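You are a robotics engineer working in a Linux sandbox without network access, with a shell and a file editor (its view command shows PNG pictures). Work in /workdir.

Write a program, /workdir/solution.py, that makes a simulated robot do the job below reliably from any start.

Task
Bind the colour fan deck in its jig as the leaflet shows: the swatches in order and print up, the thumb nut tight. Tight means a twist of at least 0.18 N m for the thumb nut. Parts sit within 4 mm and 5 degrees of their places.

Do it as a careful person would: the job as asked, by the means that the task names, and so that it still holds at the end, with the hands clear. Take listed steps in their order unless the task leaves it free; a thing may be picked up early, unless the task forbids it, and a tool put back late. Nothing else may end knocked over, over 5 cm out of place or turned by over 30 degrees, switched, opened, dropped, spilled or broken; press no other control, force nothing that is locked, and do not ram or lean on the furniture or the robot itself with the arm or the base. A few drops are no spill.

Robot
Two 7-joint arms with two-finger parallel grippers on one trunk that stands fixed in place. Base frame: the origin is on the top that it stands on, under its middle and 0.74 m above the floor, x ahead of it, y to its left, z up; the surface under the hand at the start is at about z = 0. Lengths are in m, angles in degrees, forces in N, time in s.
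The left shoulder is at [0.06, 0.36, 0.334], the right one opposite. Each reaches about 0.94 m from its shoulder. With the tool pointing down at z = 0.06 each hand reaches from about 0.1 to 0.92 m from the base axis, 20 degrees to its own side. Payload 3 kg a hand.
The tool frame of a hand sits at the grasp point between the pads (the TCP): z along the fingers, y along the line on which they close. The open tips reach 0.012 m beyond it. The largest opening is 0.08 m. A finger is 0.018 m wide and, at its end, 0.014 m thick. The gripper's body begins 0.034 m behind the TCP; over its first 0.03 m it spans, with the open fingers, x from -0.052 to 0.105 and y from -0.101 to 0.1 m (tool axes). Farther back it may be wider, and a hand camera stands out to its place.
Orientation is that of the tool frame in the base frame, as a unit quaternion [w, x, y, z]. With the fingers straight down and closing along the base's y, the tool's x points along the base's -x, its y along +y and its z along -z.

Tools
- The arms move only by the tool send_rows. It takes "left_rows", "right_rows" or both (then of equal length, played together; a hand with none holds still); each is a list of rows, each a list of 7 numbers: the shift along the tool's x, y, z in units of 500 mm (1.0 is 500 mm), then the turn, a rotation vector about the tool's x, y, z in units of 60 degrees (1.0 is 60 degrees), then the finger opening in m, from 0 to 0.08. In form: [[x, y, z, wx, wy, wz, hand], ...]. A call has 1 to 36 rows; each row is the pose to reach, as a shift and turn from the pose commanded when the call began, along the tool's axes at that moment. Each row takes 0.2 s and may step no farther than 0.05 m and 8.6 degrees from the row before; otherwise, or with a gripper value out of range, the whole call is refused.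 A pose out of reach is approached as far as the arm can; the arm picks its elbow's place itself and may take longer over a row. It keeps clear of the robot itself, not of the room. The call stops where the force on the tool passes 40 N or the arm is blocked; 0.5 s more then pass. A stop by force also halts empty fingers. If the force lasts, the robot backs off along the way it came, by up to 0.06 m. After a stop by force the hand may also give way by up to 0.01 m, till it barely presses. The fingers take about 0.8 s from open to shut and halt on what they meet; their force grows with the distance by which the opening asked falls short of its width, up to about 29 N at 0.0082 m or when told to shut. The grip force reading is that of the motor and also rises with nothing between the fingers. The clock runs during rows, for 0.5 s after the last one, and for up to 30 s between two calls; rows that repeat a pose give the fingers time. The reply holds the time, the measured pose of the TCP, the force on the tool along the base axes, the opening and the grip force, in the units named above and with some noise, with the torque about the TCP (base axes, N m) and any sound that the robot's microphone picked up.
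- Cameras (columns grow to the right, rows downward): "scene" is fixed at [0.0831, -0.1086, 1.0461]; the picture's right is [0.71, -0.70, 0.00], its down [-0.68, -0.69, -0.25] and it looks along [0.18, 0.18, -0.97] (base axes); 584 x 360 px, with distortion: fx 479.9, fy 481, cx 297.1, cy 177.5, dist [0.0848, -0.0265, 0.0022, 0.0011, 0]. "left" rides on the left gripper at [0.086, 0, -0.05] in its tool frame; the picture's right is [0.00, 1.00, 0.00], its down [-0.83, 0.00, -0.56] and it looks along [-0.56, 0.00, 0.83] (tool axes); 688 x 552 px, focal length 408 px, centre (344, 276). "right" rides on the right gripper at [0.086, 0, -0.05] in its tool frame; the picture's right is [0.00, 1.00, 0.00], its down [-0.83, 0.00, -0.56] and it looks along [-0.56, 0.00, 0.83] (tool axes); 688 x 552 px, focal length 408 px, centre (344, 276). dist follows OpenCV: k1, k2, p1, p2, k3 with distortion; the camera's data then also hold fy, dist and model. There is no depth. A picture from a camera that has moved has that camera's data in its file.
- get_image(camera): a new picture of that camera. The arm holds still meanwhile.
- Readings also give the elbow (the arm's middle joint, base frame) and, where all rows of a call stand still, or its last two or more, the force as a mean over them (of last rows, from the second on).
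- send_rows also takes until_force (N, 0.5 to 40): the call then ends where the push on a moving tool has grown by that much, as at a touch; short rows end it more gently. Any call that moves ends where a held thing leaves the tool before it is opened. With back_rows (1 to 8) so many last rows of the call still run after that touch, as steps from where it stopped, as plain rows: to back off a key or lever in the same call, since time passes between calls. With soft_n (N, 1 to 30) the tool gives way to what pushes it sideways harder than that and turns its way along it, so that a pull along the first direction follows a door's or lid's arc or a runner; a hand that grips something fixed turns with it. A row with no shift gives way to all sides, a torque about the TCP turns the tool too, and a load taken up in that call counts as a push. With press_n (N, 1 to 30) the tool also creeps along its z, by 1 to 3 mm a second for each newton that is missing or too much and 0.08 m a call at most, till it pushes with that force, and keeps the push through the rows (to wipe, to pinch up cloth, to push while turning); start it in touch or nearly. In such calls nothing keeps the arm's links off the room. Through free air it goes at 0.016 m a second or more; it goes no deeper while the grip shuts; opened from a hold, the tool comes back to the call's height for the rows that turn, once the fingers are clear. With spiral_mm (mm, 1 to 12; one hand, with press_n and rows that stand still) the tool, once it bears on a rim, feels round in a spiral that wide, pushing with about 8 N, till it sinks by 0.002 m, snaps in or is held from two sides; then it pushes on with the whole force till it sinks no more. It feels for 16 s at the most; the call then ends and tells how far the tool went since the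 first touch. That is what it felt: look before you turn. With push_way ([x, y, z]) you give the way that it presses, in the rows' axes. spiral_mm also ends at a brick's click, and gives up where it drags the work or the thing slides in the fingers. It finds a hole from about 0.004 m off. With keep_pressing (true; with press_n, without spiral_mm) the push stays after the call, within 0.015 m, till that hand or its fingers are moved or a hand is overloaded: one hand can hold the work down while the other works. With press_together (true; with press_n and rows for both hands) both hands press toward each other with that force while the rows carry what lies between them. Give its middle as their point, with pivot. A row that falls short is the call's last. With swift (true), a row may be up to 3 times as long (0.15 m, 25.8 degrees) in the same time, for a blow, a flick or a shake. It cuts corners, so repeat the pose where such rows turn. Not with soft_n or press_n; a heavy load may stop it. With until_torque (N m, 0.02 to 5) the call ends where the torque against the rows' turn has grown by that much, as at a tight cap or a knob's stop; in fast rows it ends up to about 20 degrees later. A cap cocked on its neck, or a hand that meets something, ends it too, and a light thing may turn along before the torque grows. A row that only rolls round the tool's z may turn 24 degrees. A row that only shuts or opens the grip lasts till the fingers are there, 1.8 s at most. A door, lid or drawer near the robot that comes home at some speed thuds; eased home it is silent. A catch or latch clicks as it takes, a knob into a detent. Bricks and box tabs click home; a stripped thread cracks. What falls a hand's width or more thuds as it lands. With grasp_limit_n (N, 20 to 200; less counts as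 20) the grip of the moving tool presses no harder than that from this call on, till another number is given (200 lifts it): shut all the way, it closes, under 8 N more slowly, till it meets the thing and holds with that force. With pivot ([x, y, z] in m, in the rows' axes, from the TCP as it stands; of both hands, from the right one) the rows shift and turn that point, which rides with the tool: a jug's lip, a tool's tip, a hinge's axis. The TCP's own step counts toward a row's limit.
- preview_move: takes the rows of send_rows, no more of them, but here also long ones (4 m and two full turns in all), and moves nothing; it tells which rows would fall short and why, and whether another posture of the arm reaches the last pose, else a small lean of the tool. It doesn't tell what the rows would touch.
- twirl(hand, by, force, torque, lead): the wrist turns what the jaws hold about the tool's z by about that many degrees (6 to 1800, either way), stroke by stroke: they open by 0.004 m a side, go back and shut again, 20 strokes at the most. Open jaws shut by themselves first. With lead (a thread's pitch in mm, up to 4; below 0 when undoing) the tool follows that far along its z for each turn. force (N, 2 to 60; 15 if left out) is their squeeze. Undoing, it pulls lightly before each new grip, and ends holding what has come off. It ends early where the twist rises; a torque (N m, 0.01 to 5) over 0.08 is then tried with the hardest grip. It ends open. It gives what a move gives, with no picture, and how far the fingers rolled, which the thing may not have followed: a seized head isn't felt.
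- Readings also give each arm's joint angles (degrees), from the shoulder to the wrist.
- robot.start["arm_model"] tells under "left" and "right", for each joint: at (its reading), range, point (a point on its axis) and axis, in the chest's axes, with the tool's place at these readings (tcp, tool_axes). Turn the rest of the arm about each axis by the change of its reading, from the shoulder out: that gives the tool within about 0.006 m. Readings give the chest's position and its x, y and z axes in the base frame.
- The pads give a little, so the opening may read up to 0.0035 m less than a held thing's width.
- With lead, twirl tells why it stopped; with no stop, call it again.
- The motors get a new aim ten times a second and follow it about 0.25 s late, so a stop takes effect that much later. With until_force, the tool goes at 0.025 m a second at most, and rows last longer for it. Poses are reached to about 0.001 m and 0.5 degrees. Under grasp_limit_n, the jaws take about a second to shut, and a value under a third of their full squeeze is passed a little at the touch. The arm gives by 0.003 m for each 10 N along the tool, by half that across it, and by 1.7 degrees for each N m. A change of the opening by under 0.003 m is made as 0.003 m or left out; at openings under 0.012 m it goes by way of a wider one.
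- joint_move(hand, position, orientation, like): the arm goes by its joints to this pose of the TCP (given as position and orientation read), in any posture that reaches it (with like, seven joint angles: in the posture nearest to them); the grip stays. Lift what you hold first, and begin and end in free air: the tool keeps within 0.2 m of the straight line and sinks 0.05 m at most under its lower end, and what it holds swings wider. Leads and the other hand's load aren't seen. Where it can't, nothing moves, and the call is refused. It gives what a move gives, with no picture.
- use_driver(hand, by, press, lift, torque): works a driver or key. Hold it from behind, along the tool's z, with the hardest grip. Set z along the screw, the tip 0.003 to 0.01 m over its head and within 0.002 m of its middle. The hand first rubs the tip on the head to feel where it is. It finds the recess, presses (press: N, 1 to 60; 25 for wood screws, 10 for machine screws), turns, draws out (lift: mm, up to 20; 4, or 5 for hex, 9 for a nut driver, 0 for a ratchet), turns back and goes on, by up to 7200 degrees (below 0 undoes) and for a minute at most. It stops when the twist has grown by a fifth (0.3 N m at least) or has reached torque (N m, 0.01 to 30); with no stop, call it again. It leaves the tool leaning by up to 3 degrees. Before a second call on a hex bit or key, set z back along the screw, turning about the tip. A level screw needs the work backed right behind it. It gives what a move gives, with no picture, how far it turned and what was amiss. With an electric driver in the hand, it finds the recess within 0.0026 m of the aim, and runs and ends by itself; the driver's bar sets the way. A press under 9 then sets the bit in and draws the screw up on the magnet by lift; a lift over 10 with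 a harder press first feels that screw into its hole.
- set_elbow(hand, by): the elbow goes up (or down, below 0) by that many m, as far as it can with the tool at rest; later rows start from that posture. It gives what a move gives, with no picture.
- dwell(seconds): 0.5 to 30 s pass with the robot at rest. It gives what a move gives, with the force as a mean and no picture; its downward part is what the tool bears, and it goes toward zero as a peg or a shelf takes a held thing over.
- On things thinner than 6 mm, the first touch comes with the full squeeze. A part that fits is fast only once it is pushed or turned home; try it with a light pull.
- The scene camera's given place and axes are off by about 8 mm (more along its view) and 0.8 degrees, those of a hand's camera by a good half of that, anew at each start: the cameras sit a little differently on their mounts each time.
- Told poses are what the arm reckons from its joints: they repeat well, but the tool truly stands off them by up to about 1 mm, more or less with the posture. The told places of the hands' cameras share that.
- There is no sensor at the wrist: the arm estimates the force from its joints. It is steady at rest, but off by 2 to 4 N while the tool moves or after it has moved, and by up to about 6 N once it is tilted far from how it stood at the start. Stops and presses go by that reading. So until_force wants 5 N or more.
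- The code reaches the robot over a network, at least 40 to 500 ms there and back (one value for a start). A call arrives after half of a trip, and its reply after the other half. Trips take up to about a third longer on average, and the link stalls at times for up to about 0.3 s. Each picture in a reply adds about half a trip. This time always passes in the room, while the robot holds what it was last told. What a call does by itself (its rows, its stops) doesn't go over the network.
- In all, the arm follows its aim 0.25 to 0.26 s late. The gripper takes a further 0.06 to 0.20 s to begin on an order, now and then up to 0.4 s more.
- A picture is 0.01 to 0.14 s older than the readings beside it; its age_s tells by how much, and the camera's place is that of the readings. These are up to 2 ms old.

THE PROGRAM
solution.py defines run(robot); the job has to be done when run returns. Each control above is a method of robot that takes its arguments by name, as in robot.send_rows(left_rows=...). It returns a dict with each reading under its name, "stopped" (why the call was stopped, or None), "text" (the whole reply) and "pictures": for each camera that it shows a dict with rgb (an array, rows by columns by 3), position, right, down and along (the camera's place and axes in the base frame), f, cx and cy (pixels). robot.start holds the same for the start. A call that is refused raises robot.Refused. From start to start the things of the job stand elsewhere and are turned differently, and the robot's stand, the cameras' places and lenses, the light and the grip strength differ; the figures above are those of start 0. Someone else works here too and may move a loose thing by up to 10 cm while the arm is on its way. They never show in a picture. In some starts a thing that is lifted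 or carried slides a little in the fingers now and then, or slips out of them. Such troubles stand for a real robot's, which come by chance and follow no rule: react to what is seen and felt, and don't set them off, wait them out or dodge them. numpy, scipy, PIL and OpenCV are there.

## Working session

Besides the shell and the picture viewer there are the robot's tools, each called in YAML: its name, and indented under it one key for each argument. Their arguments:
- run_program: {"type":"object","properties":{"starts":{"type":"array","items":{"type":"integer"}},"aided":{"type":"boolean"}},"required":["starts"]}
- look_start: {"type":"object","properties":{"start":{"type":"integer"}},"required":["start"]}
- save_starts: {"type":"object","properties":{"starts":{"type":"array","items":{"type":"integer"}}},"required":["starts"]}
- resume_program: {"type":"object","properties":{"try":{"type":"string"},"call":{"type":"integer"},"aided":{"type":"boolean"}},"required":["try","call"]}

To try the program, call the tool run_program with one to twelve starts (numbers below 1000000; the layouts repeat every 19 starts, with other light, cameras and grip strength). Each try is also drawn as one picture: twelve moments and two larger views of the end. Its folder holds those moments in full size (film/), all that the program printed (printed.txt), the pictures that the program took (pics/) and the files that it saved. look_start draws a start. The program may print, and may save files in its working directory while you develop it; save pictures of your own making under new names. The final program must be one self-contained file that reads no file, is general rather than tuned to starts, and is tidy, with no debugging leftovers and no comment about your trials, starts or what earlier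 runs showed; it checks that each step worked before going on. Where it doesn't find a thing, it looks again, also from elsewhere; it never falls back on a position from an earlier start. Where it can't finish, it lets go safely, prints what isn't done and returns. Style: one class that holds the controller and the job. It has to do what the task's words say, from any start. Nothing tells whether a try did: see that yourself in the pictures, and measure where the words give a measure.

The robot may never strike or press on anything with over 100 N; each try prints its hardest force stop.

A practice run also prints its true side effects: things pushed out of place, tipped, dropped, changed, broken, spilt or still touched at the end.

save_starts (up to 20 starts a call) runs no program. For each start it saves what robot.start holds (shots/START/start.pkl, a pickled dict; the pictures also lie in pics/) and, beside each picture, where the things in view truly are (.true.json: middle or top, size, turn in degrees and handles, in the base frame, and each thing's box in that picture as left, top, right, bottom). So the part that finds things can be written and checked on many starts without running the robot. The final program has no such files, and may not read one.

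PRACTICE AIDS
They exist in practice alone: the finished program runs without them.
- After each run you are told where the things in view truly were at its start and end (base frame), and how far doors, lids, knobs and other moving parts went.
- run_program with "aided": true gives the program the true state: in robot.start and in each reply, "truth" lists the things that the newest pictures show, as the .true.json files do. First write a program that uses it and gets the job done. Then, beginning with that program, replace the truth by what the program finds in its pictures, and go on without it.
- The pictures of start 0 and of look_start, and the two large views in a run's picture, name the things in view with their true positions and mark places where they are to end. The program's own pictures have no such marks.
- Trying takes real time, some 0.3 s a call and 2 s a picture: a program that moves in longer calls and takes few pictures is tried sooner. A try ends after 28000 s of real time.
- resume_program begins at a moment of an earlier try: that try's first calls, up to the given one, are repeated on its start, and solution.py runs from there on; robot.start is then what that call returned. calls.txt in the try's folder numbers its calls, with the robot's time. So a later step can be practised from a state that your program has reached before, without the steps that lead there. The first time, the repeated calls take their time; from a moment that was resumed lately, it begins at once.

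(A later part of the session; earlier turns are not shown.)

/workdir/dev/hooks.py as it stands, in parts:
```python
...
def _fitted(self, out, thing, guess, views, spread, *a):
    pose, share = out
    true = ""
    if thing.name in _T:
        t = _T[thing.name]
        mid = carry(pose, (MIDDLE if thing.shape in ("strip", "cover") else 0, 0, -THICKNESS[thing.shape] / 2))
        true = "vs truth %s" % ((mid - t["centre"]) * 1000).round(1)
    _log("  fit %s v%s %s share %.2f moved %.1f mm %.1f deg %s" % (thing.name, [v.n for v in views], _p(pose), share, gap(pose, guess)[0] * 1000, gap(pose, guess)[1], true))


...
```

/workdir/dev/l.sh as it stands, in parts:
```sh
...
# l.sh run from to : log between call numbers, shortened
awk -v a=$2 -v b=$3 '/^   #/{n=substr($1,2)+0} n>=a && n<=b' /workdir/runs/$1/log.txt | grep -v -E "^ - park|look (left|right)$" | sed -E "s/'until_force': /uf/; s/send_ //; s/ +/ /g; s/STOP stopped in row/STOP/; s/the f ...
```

View /workdir/runs/017_start1/film.png

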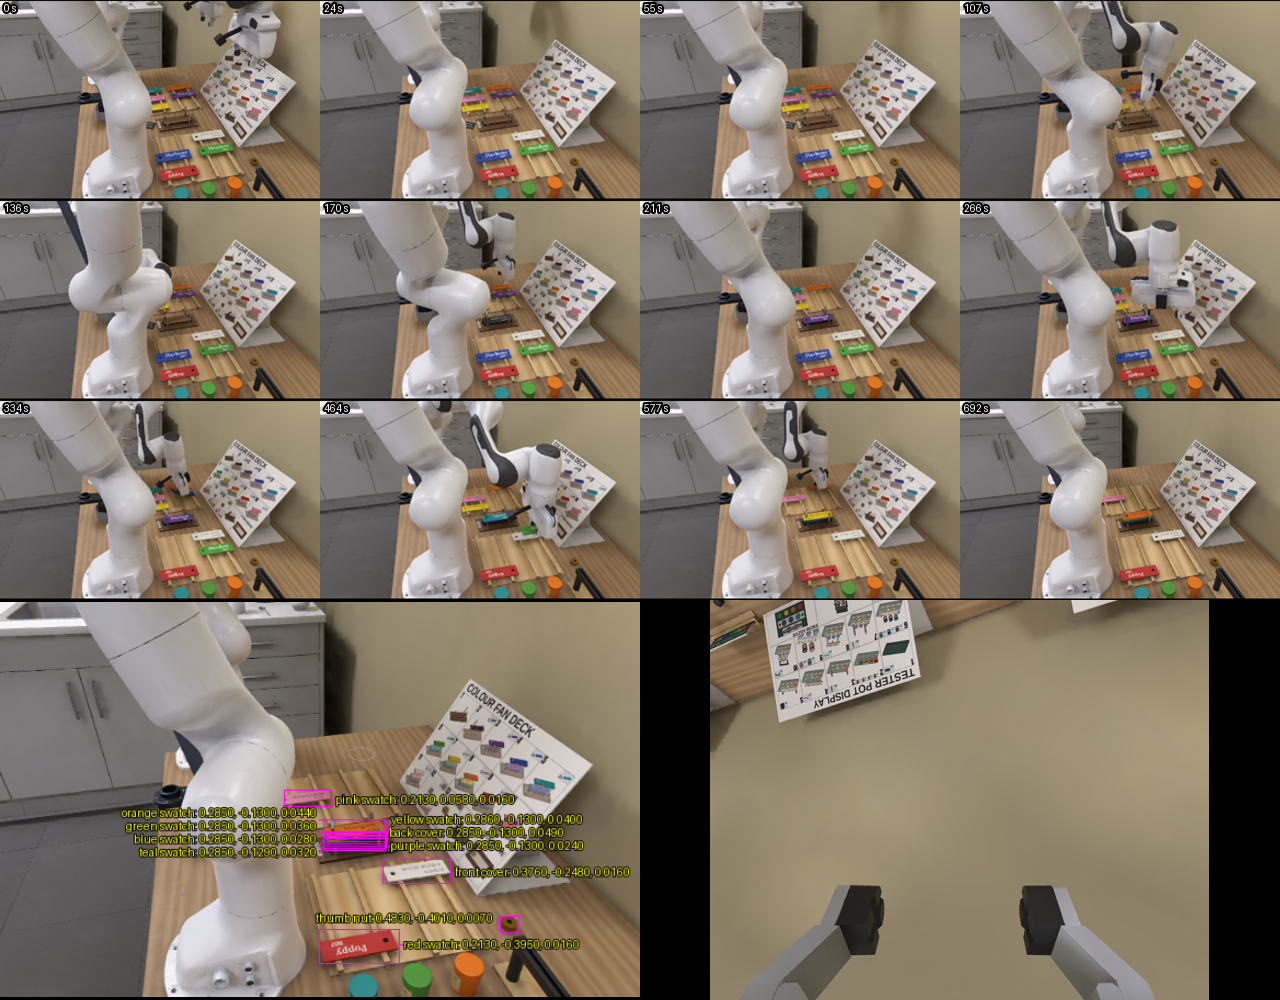

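```bash
cd /workdir; tail -22 runs/017_start2/log.txt | grep "fit jig" | cut -c1-120; grep -B6 -m1 SETBACK runs/017_start3/log.txt | grep -E "fit|grasp" | cut -c1-150;  grep -B12 -m1 "grasp" runs/017_start3/log.txt | grep -E "fit|grasp" | tail -2| cut -c1-150; awk '/install thumb/{f=1} f' runs/017_start4/log.txt | awk '/- lower/{f=1} f' | grep -v -E "fit jig|look" | sed -E "s/'until_force': /uf/; s/send_ //; s/ +/ /g; s/STOP stopped in row/STOP/; s/the force on the tool changed.*/FORCE/; s/vs truth/T/" | cut -c1-130 | head -32
```

```text
  fit jig v[63] [224.0 -101.0 0.0 | -95.0 0.0 0.0] share 0.00 moved 0.0 mm 0.0 deg 
  fit jig v[63] [224.0 -101.0 0.0 | -95.0 0.0 0.0] share 0.00 moved 0.0 mm 0.0 deg 
  fit jig v[66] [224.0 -101.0 0.0 | -95.0 0.0 0.0] share 0.00 moved 0.0 mm 0.0 deg 
  fit jig v[66] [224.0 -101.0 0.0 | -95.0 0.0 0.0] share 0.00 moved 0.0 mm 0.0 deg 
  fit jig v[69] [224.0 -101.0 0.0 | -95.0 0.0 0.0] share 0.00 moved 0.0 mm 0.0 deg 
  fit jig v[69] [224.0 -101.0 0.0 | -95.0 0.0 0.0] share 0.00 moved 0.0 mm 0.0 deg 
  fit back cover v[81] [454.3 -184.3 19.6 | -179.8 -3.2 -13.2] share 0.62 moved 6.3 mm 2.8 deg vs truth [ -7.2   3.  -14.7]
  fit back cover v[79, 81] [463.0 -177.2 7.8 | -177.7 -1.6 -15.4] share 0.76 moved 11.4 mm 2.9 deg vs truth [  1.5   8.4 -27.9]
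  fit back cover v[84] [449.2 -183.8 19.7 | 179.8 2.5 -14.8] share 0.85 moved 19.4 mm 4.8 deg vs truth [-12.1   3.9 -19.2]
  fit back cover v[69, 72] [366.4 -182.1 14.7 | 1.5 2.5 13.0] share 0.67 moved 6.6 mm 19.6 deg vs truth [ -0.3   6.6 -24.3]
  grasp left [0.0 0.0 50.0 | -0.0 0.0 180.0] slot None
 - lower right call 394
 fit thumb nut v[395] [287.0 -30.6 111.6 | -79.9 0.8 -0.5] share 1.00 moved 0.8 mm 0.7 deg T [-1. -0.5 1.1]
 in hand [0.1 -0.2 1.3 | -89.9 -1.4 -179.9]
 #396 601s r at [287.6 -29.7 99.2] F [-0.5, -0.4, 1.0] op 0.0262 g 33 
 fit thumb nut v[397] [287.3 -30.0 98.0 | -80.0 -0.0 -0.3] share 0.98 moved 0.1 mm 0.2 deg T [-1.7 -0. 0.5]
 in hand [0.2 -0.2 1.3 | -89.9 -1.6 179.9]
 #398 602s r at [288.3 -30.1 96.1] F [-0.2, -0.3, 0.7] op 0.0262 g 33 
 #399 604s r {uf6} at [288.4 -29.9 94. ] F [-0.2, -0.2, 1.2] op 0.0262 g 33 STOP 6 (right hand): FORCE
 fit thumb nut v[400] [288.4 -30.2 92.6 | -80.0 -0.1 -0.3] share 0.98 moved 0.0 mm 0.1 deg T [-1.6 -0.2 1.1]
 in hand [0.2 -0.2 1.2 | -89.9 -1.5 179.9]
 #401 606s r at [288.3 -29.9 99.5] F [-0.2, -0.4, -0.3] op 0.0262 g 33 
 fit thumb nut v[402] [288.2 -30.5 98.4 | -80.0 0.0 -0.4] share 1.00 moved 0.0 mm 0.1 deg T [-0.8 -0.5 0.9]
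 in hand [0.2 -0.2 1.2 | -89.9 -1.6 179.8]
 #403 608s r at [288.3 -29.9 99.5] F [-0.1, -0.4, -0.3] op 0.0262 g 33 
 fit thumb nut v[404] [288.1 -30.5 98.5 | -80.0 -0.0 -0.3] share 1.00 moved 0.2 mm 0.0 deg T [-1. -0.5 1. ]
 in hand [0.4 -0.1 1.2 | -89.9 -1.6 179.9]
 #405 610s r at [288.3 -30.2 96.2] F [-0.2, -0.5, 0.4] op 0.0262 g 33 
 #406 611s r {uf6} at [288.4 -29.9 94.1] F [-0.4, -0.2, 0.9] op 0.0262 g 32 STOP 6 (right hand): FORCE
 fit thumb nut v[407] [288.1 -30.1 93.0 | -80.0 -0.0 -0.5] share 0.98 moved 0.0 mm 0.2 deg T [-1. -0.1 1.5]
 in hand [0.4 -0.2 1.2 | -89.9 -1.6 179.7]
 #408 613s r at [288.1 -30.2 98.7] F [0.3, -0.5, -0.3] op 0.0262 g 33 
 fit thumb nut v[409] [288.0 -30.5 97.7 | -80.0 0.1 -0.5] share 1.00 moved 0.0 mm 0.1 deg T [-1.1 -0.5 1.2]
 in hand [0.3 -0.1 1.2 | -89.9 -1.7 179.7]
 #410 615s r at [288.7 -30.7 98.5] F [0.3, -0.4, -0.6] op 0.0262 g 33 
 fit thumb nut v[411] [288.6 -30.9 97.4 | -80.0 -0.3 0.1] share 1.00 moved 0.0 mm 0.2 deg T [-1.4 0.1 0.9]
 in hand [0.4 -0.1 1.1 | -89.9 -1.6 179.9]
 #412 616s r at [289. -30.8 96.6] F [0.1, -0.5, 0.0] op 0.0262 g 33 
 #413 618s r {uf6} at [289.4 -29.9 94.1] F [-0.2, 0.2, 0.3] op 0.0262 g 32 STOP 6 (right hand): FORCE
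 fit thumb nut v[414] [289.0 -30.1 93.1 | -80.0 -0.3 -0.2] share 0.98 moved 0.0 mm 0.3 deg T [-1.1 -0.2 0.6]
 in hand [0.4 -0.1 1.1 | -89.9 -1.6 179.6]
 #415 620s r at [288.8 -30.7 98.3] F [-0.5, 0.3, -0.8] op 0.0262 g 33 
 fit thumb nut v[416] [288.8 -31.0 97.2 | -80.0 -0.3 -0.2] share 0.98 moved 0.0 mm 0.1 deg T [-1.2 -0.1 0.7]
```

```bash
cd /workdir; wc dev/main.py; sed -n 1,420p dev/main.py
```

```text
 1291  7782 67469 dev/main.py
"""Binds the colour fan deck in its jig: back cover, swatches, front cover, collar, thumb nut.

Poses are 4 x 4 matrices. A part's frame sits on its top face at the middle of its hole (or at
the foot of its post), z up out of the print, x toward the far end. The jig's frame sits on the
table under its middle, x pointing away from the label.
"""
from contextlib import suppress
from itertools import product
from types import SimpleNamespace

import cv2
import numpy as np
from numpy.linalg import inv, norm
from scipy import ndimage
from scipy.optimize import least_squares
from scipy.spatial.transform import Rotation

HANDS = ("left", "right")

# The parts in the leaflet's order: name, shape and colour (in a light that shows the table as WOOD).
PARTS = (
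    ("back cover", "cover", (72, 69, 67)),
    ("purple swatch", "strip", (110, 72, 128)),
    ("blue swatch", "strip", (76, 92, 167)),
    ("teal swatch", "strip", (53, 130, 125)),
    ("green swatch", "strip", (106, 168, 80)),
    ("yellow swatch", "strip", (228, 188, 54)),
    ("orange swatch", "strip", (207, 109, 49)),
    ("red swatch", "strip", (207, 74, 67)),
    ("pink swatch", "strip", (209, 130, 148)),
    ("front cover", "strip", (244, 230, 214)),
    ("spacer collar", "collar", (140, 135, 128)),
    ("thumb nut", "nut", (150, 105, 30)),
)
WOOD = np.array([160.0, 125.0, 90.0])
JIG_COLOUR = (100, 72, 52)

# Sizes in m.
NEAR_END, FAR_END, HALF_WIDTH = -0.015, 0.110, 0.020
MIDDLE = (NEAR_END + FAR_END) / 2
PLATE = (NEAR_END, FAR_END, -HALF_WIDTH, HALF_WIDTH)
POST_LENGTH = 0.057
THICKNESS = {"cover": 0.004, "strip": 0.004, "collar": 0.009, "nut": 0.013}
GRIP_WIDTH = {"cover": 0.008, "strip": 0.040, "collar": 0.019, "nut": 0.026}
SPARE_OPENING = {"cover": 0.022, "strip": 0.008, "collar": 0.009, "nut": 0.009}
RINGS = {"collar": (0.0045, 0.0095), "nut": (0.0042, 0.0131)}
PRINT_BOX = (0.076, 0.101, -0.014, 0.010)
POST_CORNERS = tuple(product((-0.0045, 0.0045), (-0.0045, 0.0045), (0, POST_LENGTH)))
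JIG_BOX = (-0.084, 0.084, -0.039, 0.039)
JIG_BED = (-0.0625, 0.0625, -0.014, 0.014)
JIG_LABEL = (-0.0835, -0.0745, -0.0222, 0.0222)
JIG_SCREWS = tuple(product((-0.076, 0.076), (-0.031, 0.031)))
JIG_PINS = ((-0.048, 0.025, 0.028), (-0.048, -0.025, 0.028), (-0.0675, 0, 0.028),
            (0.0675, 0, 0.028), (0.045, 0.0255, 0.067), (0.045, -0.0255, 0.067))
JIG_BASE_TOP, JIG_BED_TOP, SCREW_TOP, SCREW_RADIUS = 0.008, 0.018, 0.009, 0.0032
POST_TOP = JIG_BED_TOP + THICKNESS["cover"] + POST_LENGTH
BOARD_TOP, RIB_TOP, SWATCH_TOP = 0.005, 0.014, 0.018
FINGERTIP = 0.012

WORKSPACE = (-0.02, 0.66, -0.66, 0.90)
CELL = 0.005
CARRY_HEIGHT = 0.112
THREAD_PITCH, THREAD_LEAD_IN = 1.25, 0.0045
NUT_TORQUE, PROOF_TORQUE = 0.3, 0.2
PARKED = (-20.0, -25, 0, 70, 0, 110, 0)

# How far a pose may be from its guess: mm along and degrees about its own axes.
FLAT = (30, 30, 2, 0.3, 0.3, 20)
LOOSE = (30, 30, 10, 8, 8, 20)
FIXED = (3, 3, 0.05, 0.02, 0.02, 0.5)


class Setback(Exception):
    """A step did not work; the part has to be found and taken again."""


def frame(at=(0, 0, 0), yaw=0.0, pitch=0.0, roll=0.0):
    pose = np.eye(4)
    pose[:3, :3] = Rotation.from_euler("ZYX", [yaw, pitch, roll], degrees=True).as_matrix()
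    pose[:3, 3] = at
    return pose


def downward(at, yaw=0.0, lean=0.0):
    """A tool pose with the fingers down and the camera on the -x side; lean < 0 raises the camera."""
    return frame(at, yaw, 180 - lean)


def nudge(change):
    """The small motion given as mm along and degrees about three axes."""
    pose = np.eye(4)
    pose[:3, :3] = cv2.Rodrigues(np.radians(change[3:]))[0]
    pose[:3, 3] = np.divide(change[:3], 1000)
    return pose


def raised(pose, by):
    return frame((0, 0, by)) @ pose


def carry(pose, points):
    return np.asarray(points) @ pose[:3, :3].T + pose[:3, 3]


def yaw_of(pose):
    return np.degrees(np.arctan2(pose[1, 0], pose[0, 0]))


def tilt_of(pose):
    return np.degrees(np.arccos(np.clip(pose[2, 2], -1, 1)))


def gap(first, second):
    """Distance (m) and angle (degrees) between two poses."""
    step = inv(first) @ second
    return norm(step[:3, 3]), np.degrees(Rotation.from_matrix(step[:3, :3]).magnitude())


def patch(box, z, rows, columns):
    """A grid of points on a level rectangle."""
    return np.array(list(product(np.linspace(*box[:2], rows), np.linspace(*box[2:], columns), [z])))


def spokes(count):
    angle = np.arange(count) * 2 * np.pi / count
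    return np.c_[np.cos(angle), np.sin(angle), np.zeros(count)]


def within(x, y, box, margin=0.0):
    return (x > box[0] - margin) & (x < box[1] + margin) & (y > box[2] - margin) & (y < box[3] + margin)


def hue_gap(rgb, colour):
    """How far colours are apart, whatever their brightness."""
    rgb, colour = np.asarray(rgb, np.float32) + 1, np.asarray(colour, np.float32) + 1
    return norm(rgb / rgb.sum(-1, keepdims=True) - colour / colour.sum(), axis=-1)


class FanDeckBinder:
    """Controls the two arms and does the job."""

    def __init__(self, robot):
        self.robot = robot
        self.reading = robot.start
        self.arm = {hand: {key: np.array(value) for key, value in robot.start["arm_model"][hand].items()}
                    for hand in HANDS}
        self.aim = {hand: self.tool(hand) for hand in HANDS}
        self.opening = dict.fromkeys(HANDS, 0.08)
        self.held = dict.fromkeys(HANDS)
        self.mount = {hand: inv(self.tool(hand)) @ self.told_camera(robot.start["pictures"][hand])
                      for hand in HANDS}
        self.mount_error = {hand: np.eye(4) for hand in HANDS}
        self.gain = dict.fromkeys(HANDS)
        self.parts = [SimpleNamespace(name=name, shape=shape, colour=colour, pose=None, in_hand=None,
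                                      view=None, taken_from=None, done=False) for name, shape, colour in PARTS]
        self.jig = SimpleNamespace(name="jig", shape="jig", colour=JIG_COLOUR, pose=None, done=True)
        self.jig_seen_by = {}
        self.post = np.array([-MIDDLE, 0.0])
        self.slots = []
        self.clutter = None
        self.frontier = np.full(round((WORKSPACE[3] - WORKSPACE[2]) / CELL), 0.46)
        self.random = np.random.default_rng(0)

    # ------------------------------------------------------------------ kinematics

    def chain(self, hand, angles):
        """Joint points, joint axes and tool poses for rows of joint angles."""
        arm = self.arm[hand]
        turn = np.tile(np.eye(3), (len(angles), 1, 1))
        shift = np.tile(self.reading["chest position"], (len(angles), 1))
        points, axes = [], []
        for axis, point, angle in zip(arm["axis"], arm["point"], np.radians(angles - arm["at"]).T):
            cross = np.cross(np.eye(3), axis / norm(axis))
            points.append(turn @ point + shift)
            axes.append(turn @ axis)
            angle = angle[:, None, None]
            turn = turn @ (np.eye(3) + np.sin(angle) * cross + (1 - np.cos(angle)) * (cross @ cross))
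            shift = points[-1] - turn @ point
        tools = np.tile(np.eye(4), (len(angles), 1, 1))
        tools[:, :3, :3] = turn @ Rotation.from_matrix(arm["tool_axes"].T).as_matrix()
        tools[:, :3, 3] = turn @ arm["tcp"] + shift
        return np.stack(points, 1), np.stack(axes, 1), tools

    def solve(self, hand, goals, angles, rounds):
        """Joint angles that reach the goals from the given ones, and whether each does."""
        low, high = self.arm[hand]["range"].T + [[1], [-1]]
        for _ in range(rounds):
            points, axes, tools = self.chain(hand, angles)
            twist = Rotation.from_matrix(goals[:, :3, :3] @ tools[:, :3, :3].mT).as_rotvec()
            miss = np.c_[goals[:, :3, 3] - tools[:, :3, 3], 0.25 * twist]
            jacobian = np.concatenate([np.cross(axes, tools[:, None, :3, 3] - points), 0.25 * axes], 2)
            ease = np.clip(np.minimum(angles - low, high - angles) / 12, 0.05, 1)[..., None]
            step = ease * jacobian @ np.linalg.solve(
                jacobian.mT @ (ease * jacobian) + 1e-4 * np.eye(6), miss[..., None])
            step = np.degrees(step[..., 0])
            angles = np.clip(angles + step / np.maximum(1, abs(step).max(1, keepdims=True) / 25), low, high)
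        return angles, norm(miss, axis=1) < 5e-4

    def balls(self, hand, angles):
        """The arm as balls: middles and radii; 0-1 are the shoulder, 9 and on the wrist and hand."""
        points, axes, tools = self.chain(hand, angles)
        shoulder, upper, elbow, wrist = (points[:, i] for i in (0, 2, 3, 4))
        forearm = wrist + axes[:, 4] * ((elbow - wrist) * axes[:, 4]).sum(1, keepdims=True)
        balls = [(shoulder + side * axes[:, 1], 0.065) for side in (-0.065, 0.065)]
        balls += [(shoulder + part * (upper - shoulder), 0.06) for part in (0.4, 0.7)]
        balls += [(elbow + side * axes[:, 3], 0.065) for side in (-0.05, 0.05)]
        balls += [(forearm + part * (wrist - forearm), 0.06) for part in (0.25, 0.5, 0.75)]
        balls += [(wrist + side * axes[:, 5], 0.055) for side in (-0.06, 0.06)]
        on_tool = [((0, 0, z), 0.048) for z in (-0.13, -0.18, -0.23)]
        on_tool += [((0, y, -0.06), 0.03) for y in (-0.075, -0.025, 0.025, 0.075)]
        on_tool += [((0.086, 0, -0.056), 0.025), ((0, 0, 0), FINGERTIP)]
        part = self.held[hand]
        if part is not None:
            on_tool += [(corner, 0.001) for corner in carry(part.in_hand, self.corners(part))]
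        balls += [(tools[:, :3, :3] @ np.array(at) + tools[:, :3, 3], radius) for at, radius in on_tool]
        return np.stack([ball[0] for ball in balls], 1), np.array([ball[1] for ball in balls])

    def clearances(self, hand, angles, other_angles=None):
        """For each posture, the room to the robot itself, above the work and before the leaflets."""
        middles, radii = self.balls(hand, angles)
        x, y, z = np.moveaxis(middles, 2, 0)
        room = [np.hypot(x + 0.01, y) - 0.055 - radii]
        for arm in self.arm.values():
            foot = arm["point"][0]
            out = np.hypot(np.hypot(x - foot[0], y - foot[1]), np.maximum(z - 0.334, 0))
            room.append((out - np.where(z < 0.14, 0.085, 0.07) - radii)[:, 7:])
        others = [(middles[:, :3], radii[:3], 9)]
        if other_angles is not None:
            others.append((*self.balls(self.other(hand), other_angles[None]), 0))
        for centres, sizes, first in others:
            apart = norm(middles[:, first:, None] - centres[:, None], axis=3)
            room.append((apart - sizes).min(2) - radii[first:])
        ahead = (np.minimum(self.free_up_to(y) + 0.58 * z, 0.74) - x) * 0.86 - radii
        return np.c_[np.concatenate(room, 1).min(1), (z - radii).min(1) - 0.092, ahead.min(1)]

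    def free_up_to(self, y):
        """The x at which the leaflets, which lean away from the robot, stand on the table."""
        return self.frontier[np.clip(np.int32((y - WORKSPACE[2]) / CELL), 0, len(self.frontier) - 1)]

    def postures(self, hand, lows, highs):
        """For pairs of a low and a high tool pose: the best posture at the high one, and its cost."""
        inward = 1 if hand == "right" else -1
        away = np.array(lows)[:, :2, 3] - self.arm[hand]["point"][0, :2]
        seeds = np.array([(-0.6 * swing, 10 - 0.4 * abs(swing), swing, 125, wrist, 45, roll)
                          for swing, wrist in ((0, 0), (60, 40), (-60, -40), (100, 100), (-100, -100))
                          for roll in (-150, -45, 60)])
        angles = np.tile(seeds, (len(lows), 1))
        angles[:, 0] += np.repeat(inward * np.degrees(np.arctan2(away[:, 1], away[:, 0])), len(seeds))
        low, high = self.arm[hand]["range"].T
        cost = np.zeros(len(angles))
        for goals, rounds, nearest in ((lows, 30, -0.025), (highs, 10, 0.0)):
            before = angles
            angles, reached = self.solve(hand, np.repeat(goals, len(seeds), 0), angles, rounds)
            spare = np.minimum(np.minimum(angles - low, high - angles).min(1), angles[:, 3] - 30)
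            room, _, ahead = self.clearances(hand, angles).T
            cost = np.maximum(cost, np.where(reached & (room > -0.01) & (ahead > nearest), 0, np.inf)
                              + np.maximum(0.015 - ahead, 0) / 0.015
                              + (np.maximum(16 - spare, 0) / 8) ** 2
                              + (np.maximum(0.035 - room, 0) / 0.015) ** 2
                              + (abs(angles[:, 2]) + abs(angles[:, 4])) / 120)
        cost += np.maximum(abs(angles - before).max(1) - 35, 0) / 10
        best = cost.reshape(len(lows), -1).argmin(1) + np.arange(len(lows)) * len(seeds)
        return angles[best], cost[best]

    # ---------------------------------------------------------------------- motion

    @staticmethod
    def other(hand):
        return HANDS[1 - HANDS.index(hand)]

    def tool(self, hand):
        pose = frame(self.reading[hand + "_position"])
        pose[:3, :3] = Rotation.from_quat(self.reading[hand + "_orientation"], scalar_first=True).as_matrix()
        return pose

    def joints(self, hand):
        return np.array(self.reading[hand + "_joint angles"])

    def check_hold(self, hand):
        part = self.held[hand]
        if part is None:
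            return
        part.pose = self.tool(hand) @ part.in_hand
        if abs(self.reading[hand + "_opening"] - GRIP_WIDTH[part.shape]) > 0.004:
            self.held[hand] = None
            raise Setback(f"the {part.name} is not between the fingers")

    def row(self, hand, pose):
        step = inv(self.aim[hand]) @ pose
        turn = Rotation.from_matrix(step[:3, :3]).as_rotvec(degrees=True)
        return np.r_[step[:3, 3] / 0.5, turn / 60]

    def in_reach(self, hand, *poses):
        rows = [[*self.row(hand, pose).tolist(), self.opening[hand]] for pose in poses]
        return "fall short" not in self.robot.preview_move(**{hand + "_rows": rows})["text"]

    def move(self, hand, goal, stride=0.03, rest=1, **options):
        """Moves the tool in a straight line. Returns False where something stopped it."""
        start, whole = self.aim[hand], self.row(hand, goal)
        length, angle = gap(start, goal)
        count = int(np.clip(np.ceil(max(length / stride, angle / 8)), 1, 36 - rest))
        shares = np.minimum(np.arange(1, count + rest + 1) / count, 1)
        rows = [[*(whole * share).tolist(), self.opening[hand]] for share in shares]
        self.reading = self.robot.send_rows(**{hand + "_rows": rows}, **options)
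        self.aim[hand] = goal
        if self.reading["stopped"] and length > 1e-4:
            share = (self.tool(hand) - start)[:3, 3] @ (goal - start)[:3, 3] / length ** 2
            self.aim[hand] = start @ nudge(whole * share * np.repeat([500, 60], 3))
        off, turned = gap(self.aim[hand], self.tool(hand))
        if off > 0.004 or turned > 2:
            self.aim[hand] = self.tool(hand)
        self.check_hold(hand)
        return not self.reading["stopped"] and off <= 0.004

    def settle(self, hand, goal):
        """Moves the tool and takes out what it is left short."""
        self.move(hand, goal, 0.015, rest=2)
        for _ in range(3):
            miss = (goal - self.tool(hand))[:3, 3]
            if norm(miss) < 0.0011:
                break
            self.aim[hand] = frame(-0.5 * miss) @ self.aim[hand]
            self.move(hand, goal, rest=2)

    def set_fingers(self, hand, opening):
        self.opening[hand] = float(opening)
        self.move(hand, self.aim[hand], rest=3)

    def let_go(self, hand):
        part, self.held[hand] = self.held[hand], None
        self.set_fingers(hand, GRIP_WIDTH[part.shape] + 0.012)

    def rise(self, hand):
        """Lifts the hand and what it holds straight up until they are above the work."""
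        lack = -self.clearances(hand, self.joints(hand)[None])[0, 1]
        if lack > 0:
            self.move(hand, raised(self.aim[hand], lack + 0.01), 0.02)

    def find_way(self, hand, goal, detour):
        """Postures that lead to the goal clear of the robot, the work and the leaflets."""
        start, beside = self.joints(hand), self.joints(self.other(hand))
        needed = np.minimum(self.clearances(hand, np.array([start, goal]), beside).min(0) - 0.004, (0.02, 0, 0))
        shares = np.linspace(0, 1, 16)[:, None]
        low, high = self.arm[hand]["range"].T
        best = (np.inf, None)
        for spread, count in ((0, 1), (8, 80), (20, 200), (45, 500))[2 * detour:]:
            vias = start + (goal - start) * self.random.uniform(0.25, 0.75, (count, 1, 1))
            vias = np.clip(vias + self.random.normal(0, spread, (count, 1, 7)), low + 1, high - 1)
            ways = np.concatenate([start + (vias - start) * shares, vias + (goal - vias) * shares], 1)
            room = self.clearances(hand, ways.reshape(-1, 7), beside).reshape(count, -1, 3)
            lack = np.maximum(needed - room.min(1), 0).max(1)
            cost = 1e6 * lack + norm(np.diff(ways, axis=1), axis=2).sum(1) - detour * 2000 * room[..., 0].mean(1)
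            pick = cost.argmin()
            if lack[pick] < best[0]:
                best = (lack[pick], [vias[pick, 0], goal] if spread else [goal])
            if best[0] == 0:
                break
        if best[0] > 0.008:
            raise Setback(f"no clear way for the {hand} arm")
        return best[1]

    def swing(self, hand, goal):
        """Turns the joints evenly to a posture."""
        start = self.joints(hand)
        for angles in np.linspace(start, goal, int(abs(goal - start)[:6].max() // 70) + 2)[1:]:
            pose = self.chain(hand, angles[None])[2][0]
            quaternion = Rotation.from_matrix(pose[:3, :3]).as_quat(scalar_first=True)
            self.reading = self.robot.joint_move(hand=hand, position=pose[:3, 3].tolist(),
                                                 orientation=quaternion.tolist(), like=angles.tolist())
            arrived = not self.reading["stopped"] and gap(pose, self.tool(hand))[0] < 0.006
            self.aim[hand] = pose if arrived else self.tool(hand)
            self.check_hold(hand)
            if self.reading["stopped"]:
                raise Setback(f"the {hand} arm was stopped on its way")

    def travel(self, hand, goal):
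        """Takes the arm through free air to a posture."""
        if abs(goal - self.joints(hand)).max() < 1:
            return
        self.rise(hand)
        for detour in (False, True, True, True):
            with suppress(self.robot.Refused):
                for corner in self.find_way(hand, goal, detour):
                    self.swing(hand, corner)
                return
        raise Setback(f"the {hand} arm finds no way")

    def park(self, hand, work=None):
        """Raises an arm out of the way, its narrow side toward work that is close to its foot."""
        posture = np.array(PARKED)
        parked = abs(posture - self.joints(hand))[1:].max() < 15
        away = np.ones(2) if work is None else work[:2] - self.arm[hand]["point"][0, :2]
        if norm(away) < 0.3:
            posture[0] = np.degrees(np.arctan2(away[1], away[0])) * (1 if hand == "right" else -1)
        if not parked:
            self.travel(hand, posture)
        elif norm(away) < 0.3 and abs(posture[0] - self.joints(hand)[0]) > 15:
            with suppress(Setback):
                self.travel(hand, posture)

    def go_above(self, hand, lows, highs, penalties=0.0):
        """Goes to the easiest of the high poses from which its low one is in reach; returns which."""
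        angles, cost = self.postures(hand, lows, highs)
        cost = cost + penalties + abs(angles - self.joints(hand)).max(1) / 300
        for pick in np.argsort(cost)[:3]:
            if np.isfinite(cost[pick]):
                self.park(self.other(hand), lows[pick][:3, 3] if lows[pick][2, 3] < 0.2 else None)
                self.travel(hand, angles[pick])
                if lows is highs or self.in_reach(hand, highs[pick], lows[pick]):
                    return pick
        raise Setback(f"the {hand} arm does not reach")

    # ---------------------------------------------------------------------- cameras

    @staticmethod
    def told_camera(picture):
        pose = frame(picture["position"])
        pose[:3, :3] = Rotation.from_matrix(np.c_[picture["right"], picture["down"], picture["along"]]).as_matrix()
        return pose
```

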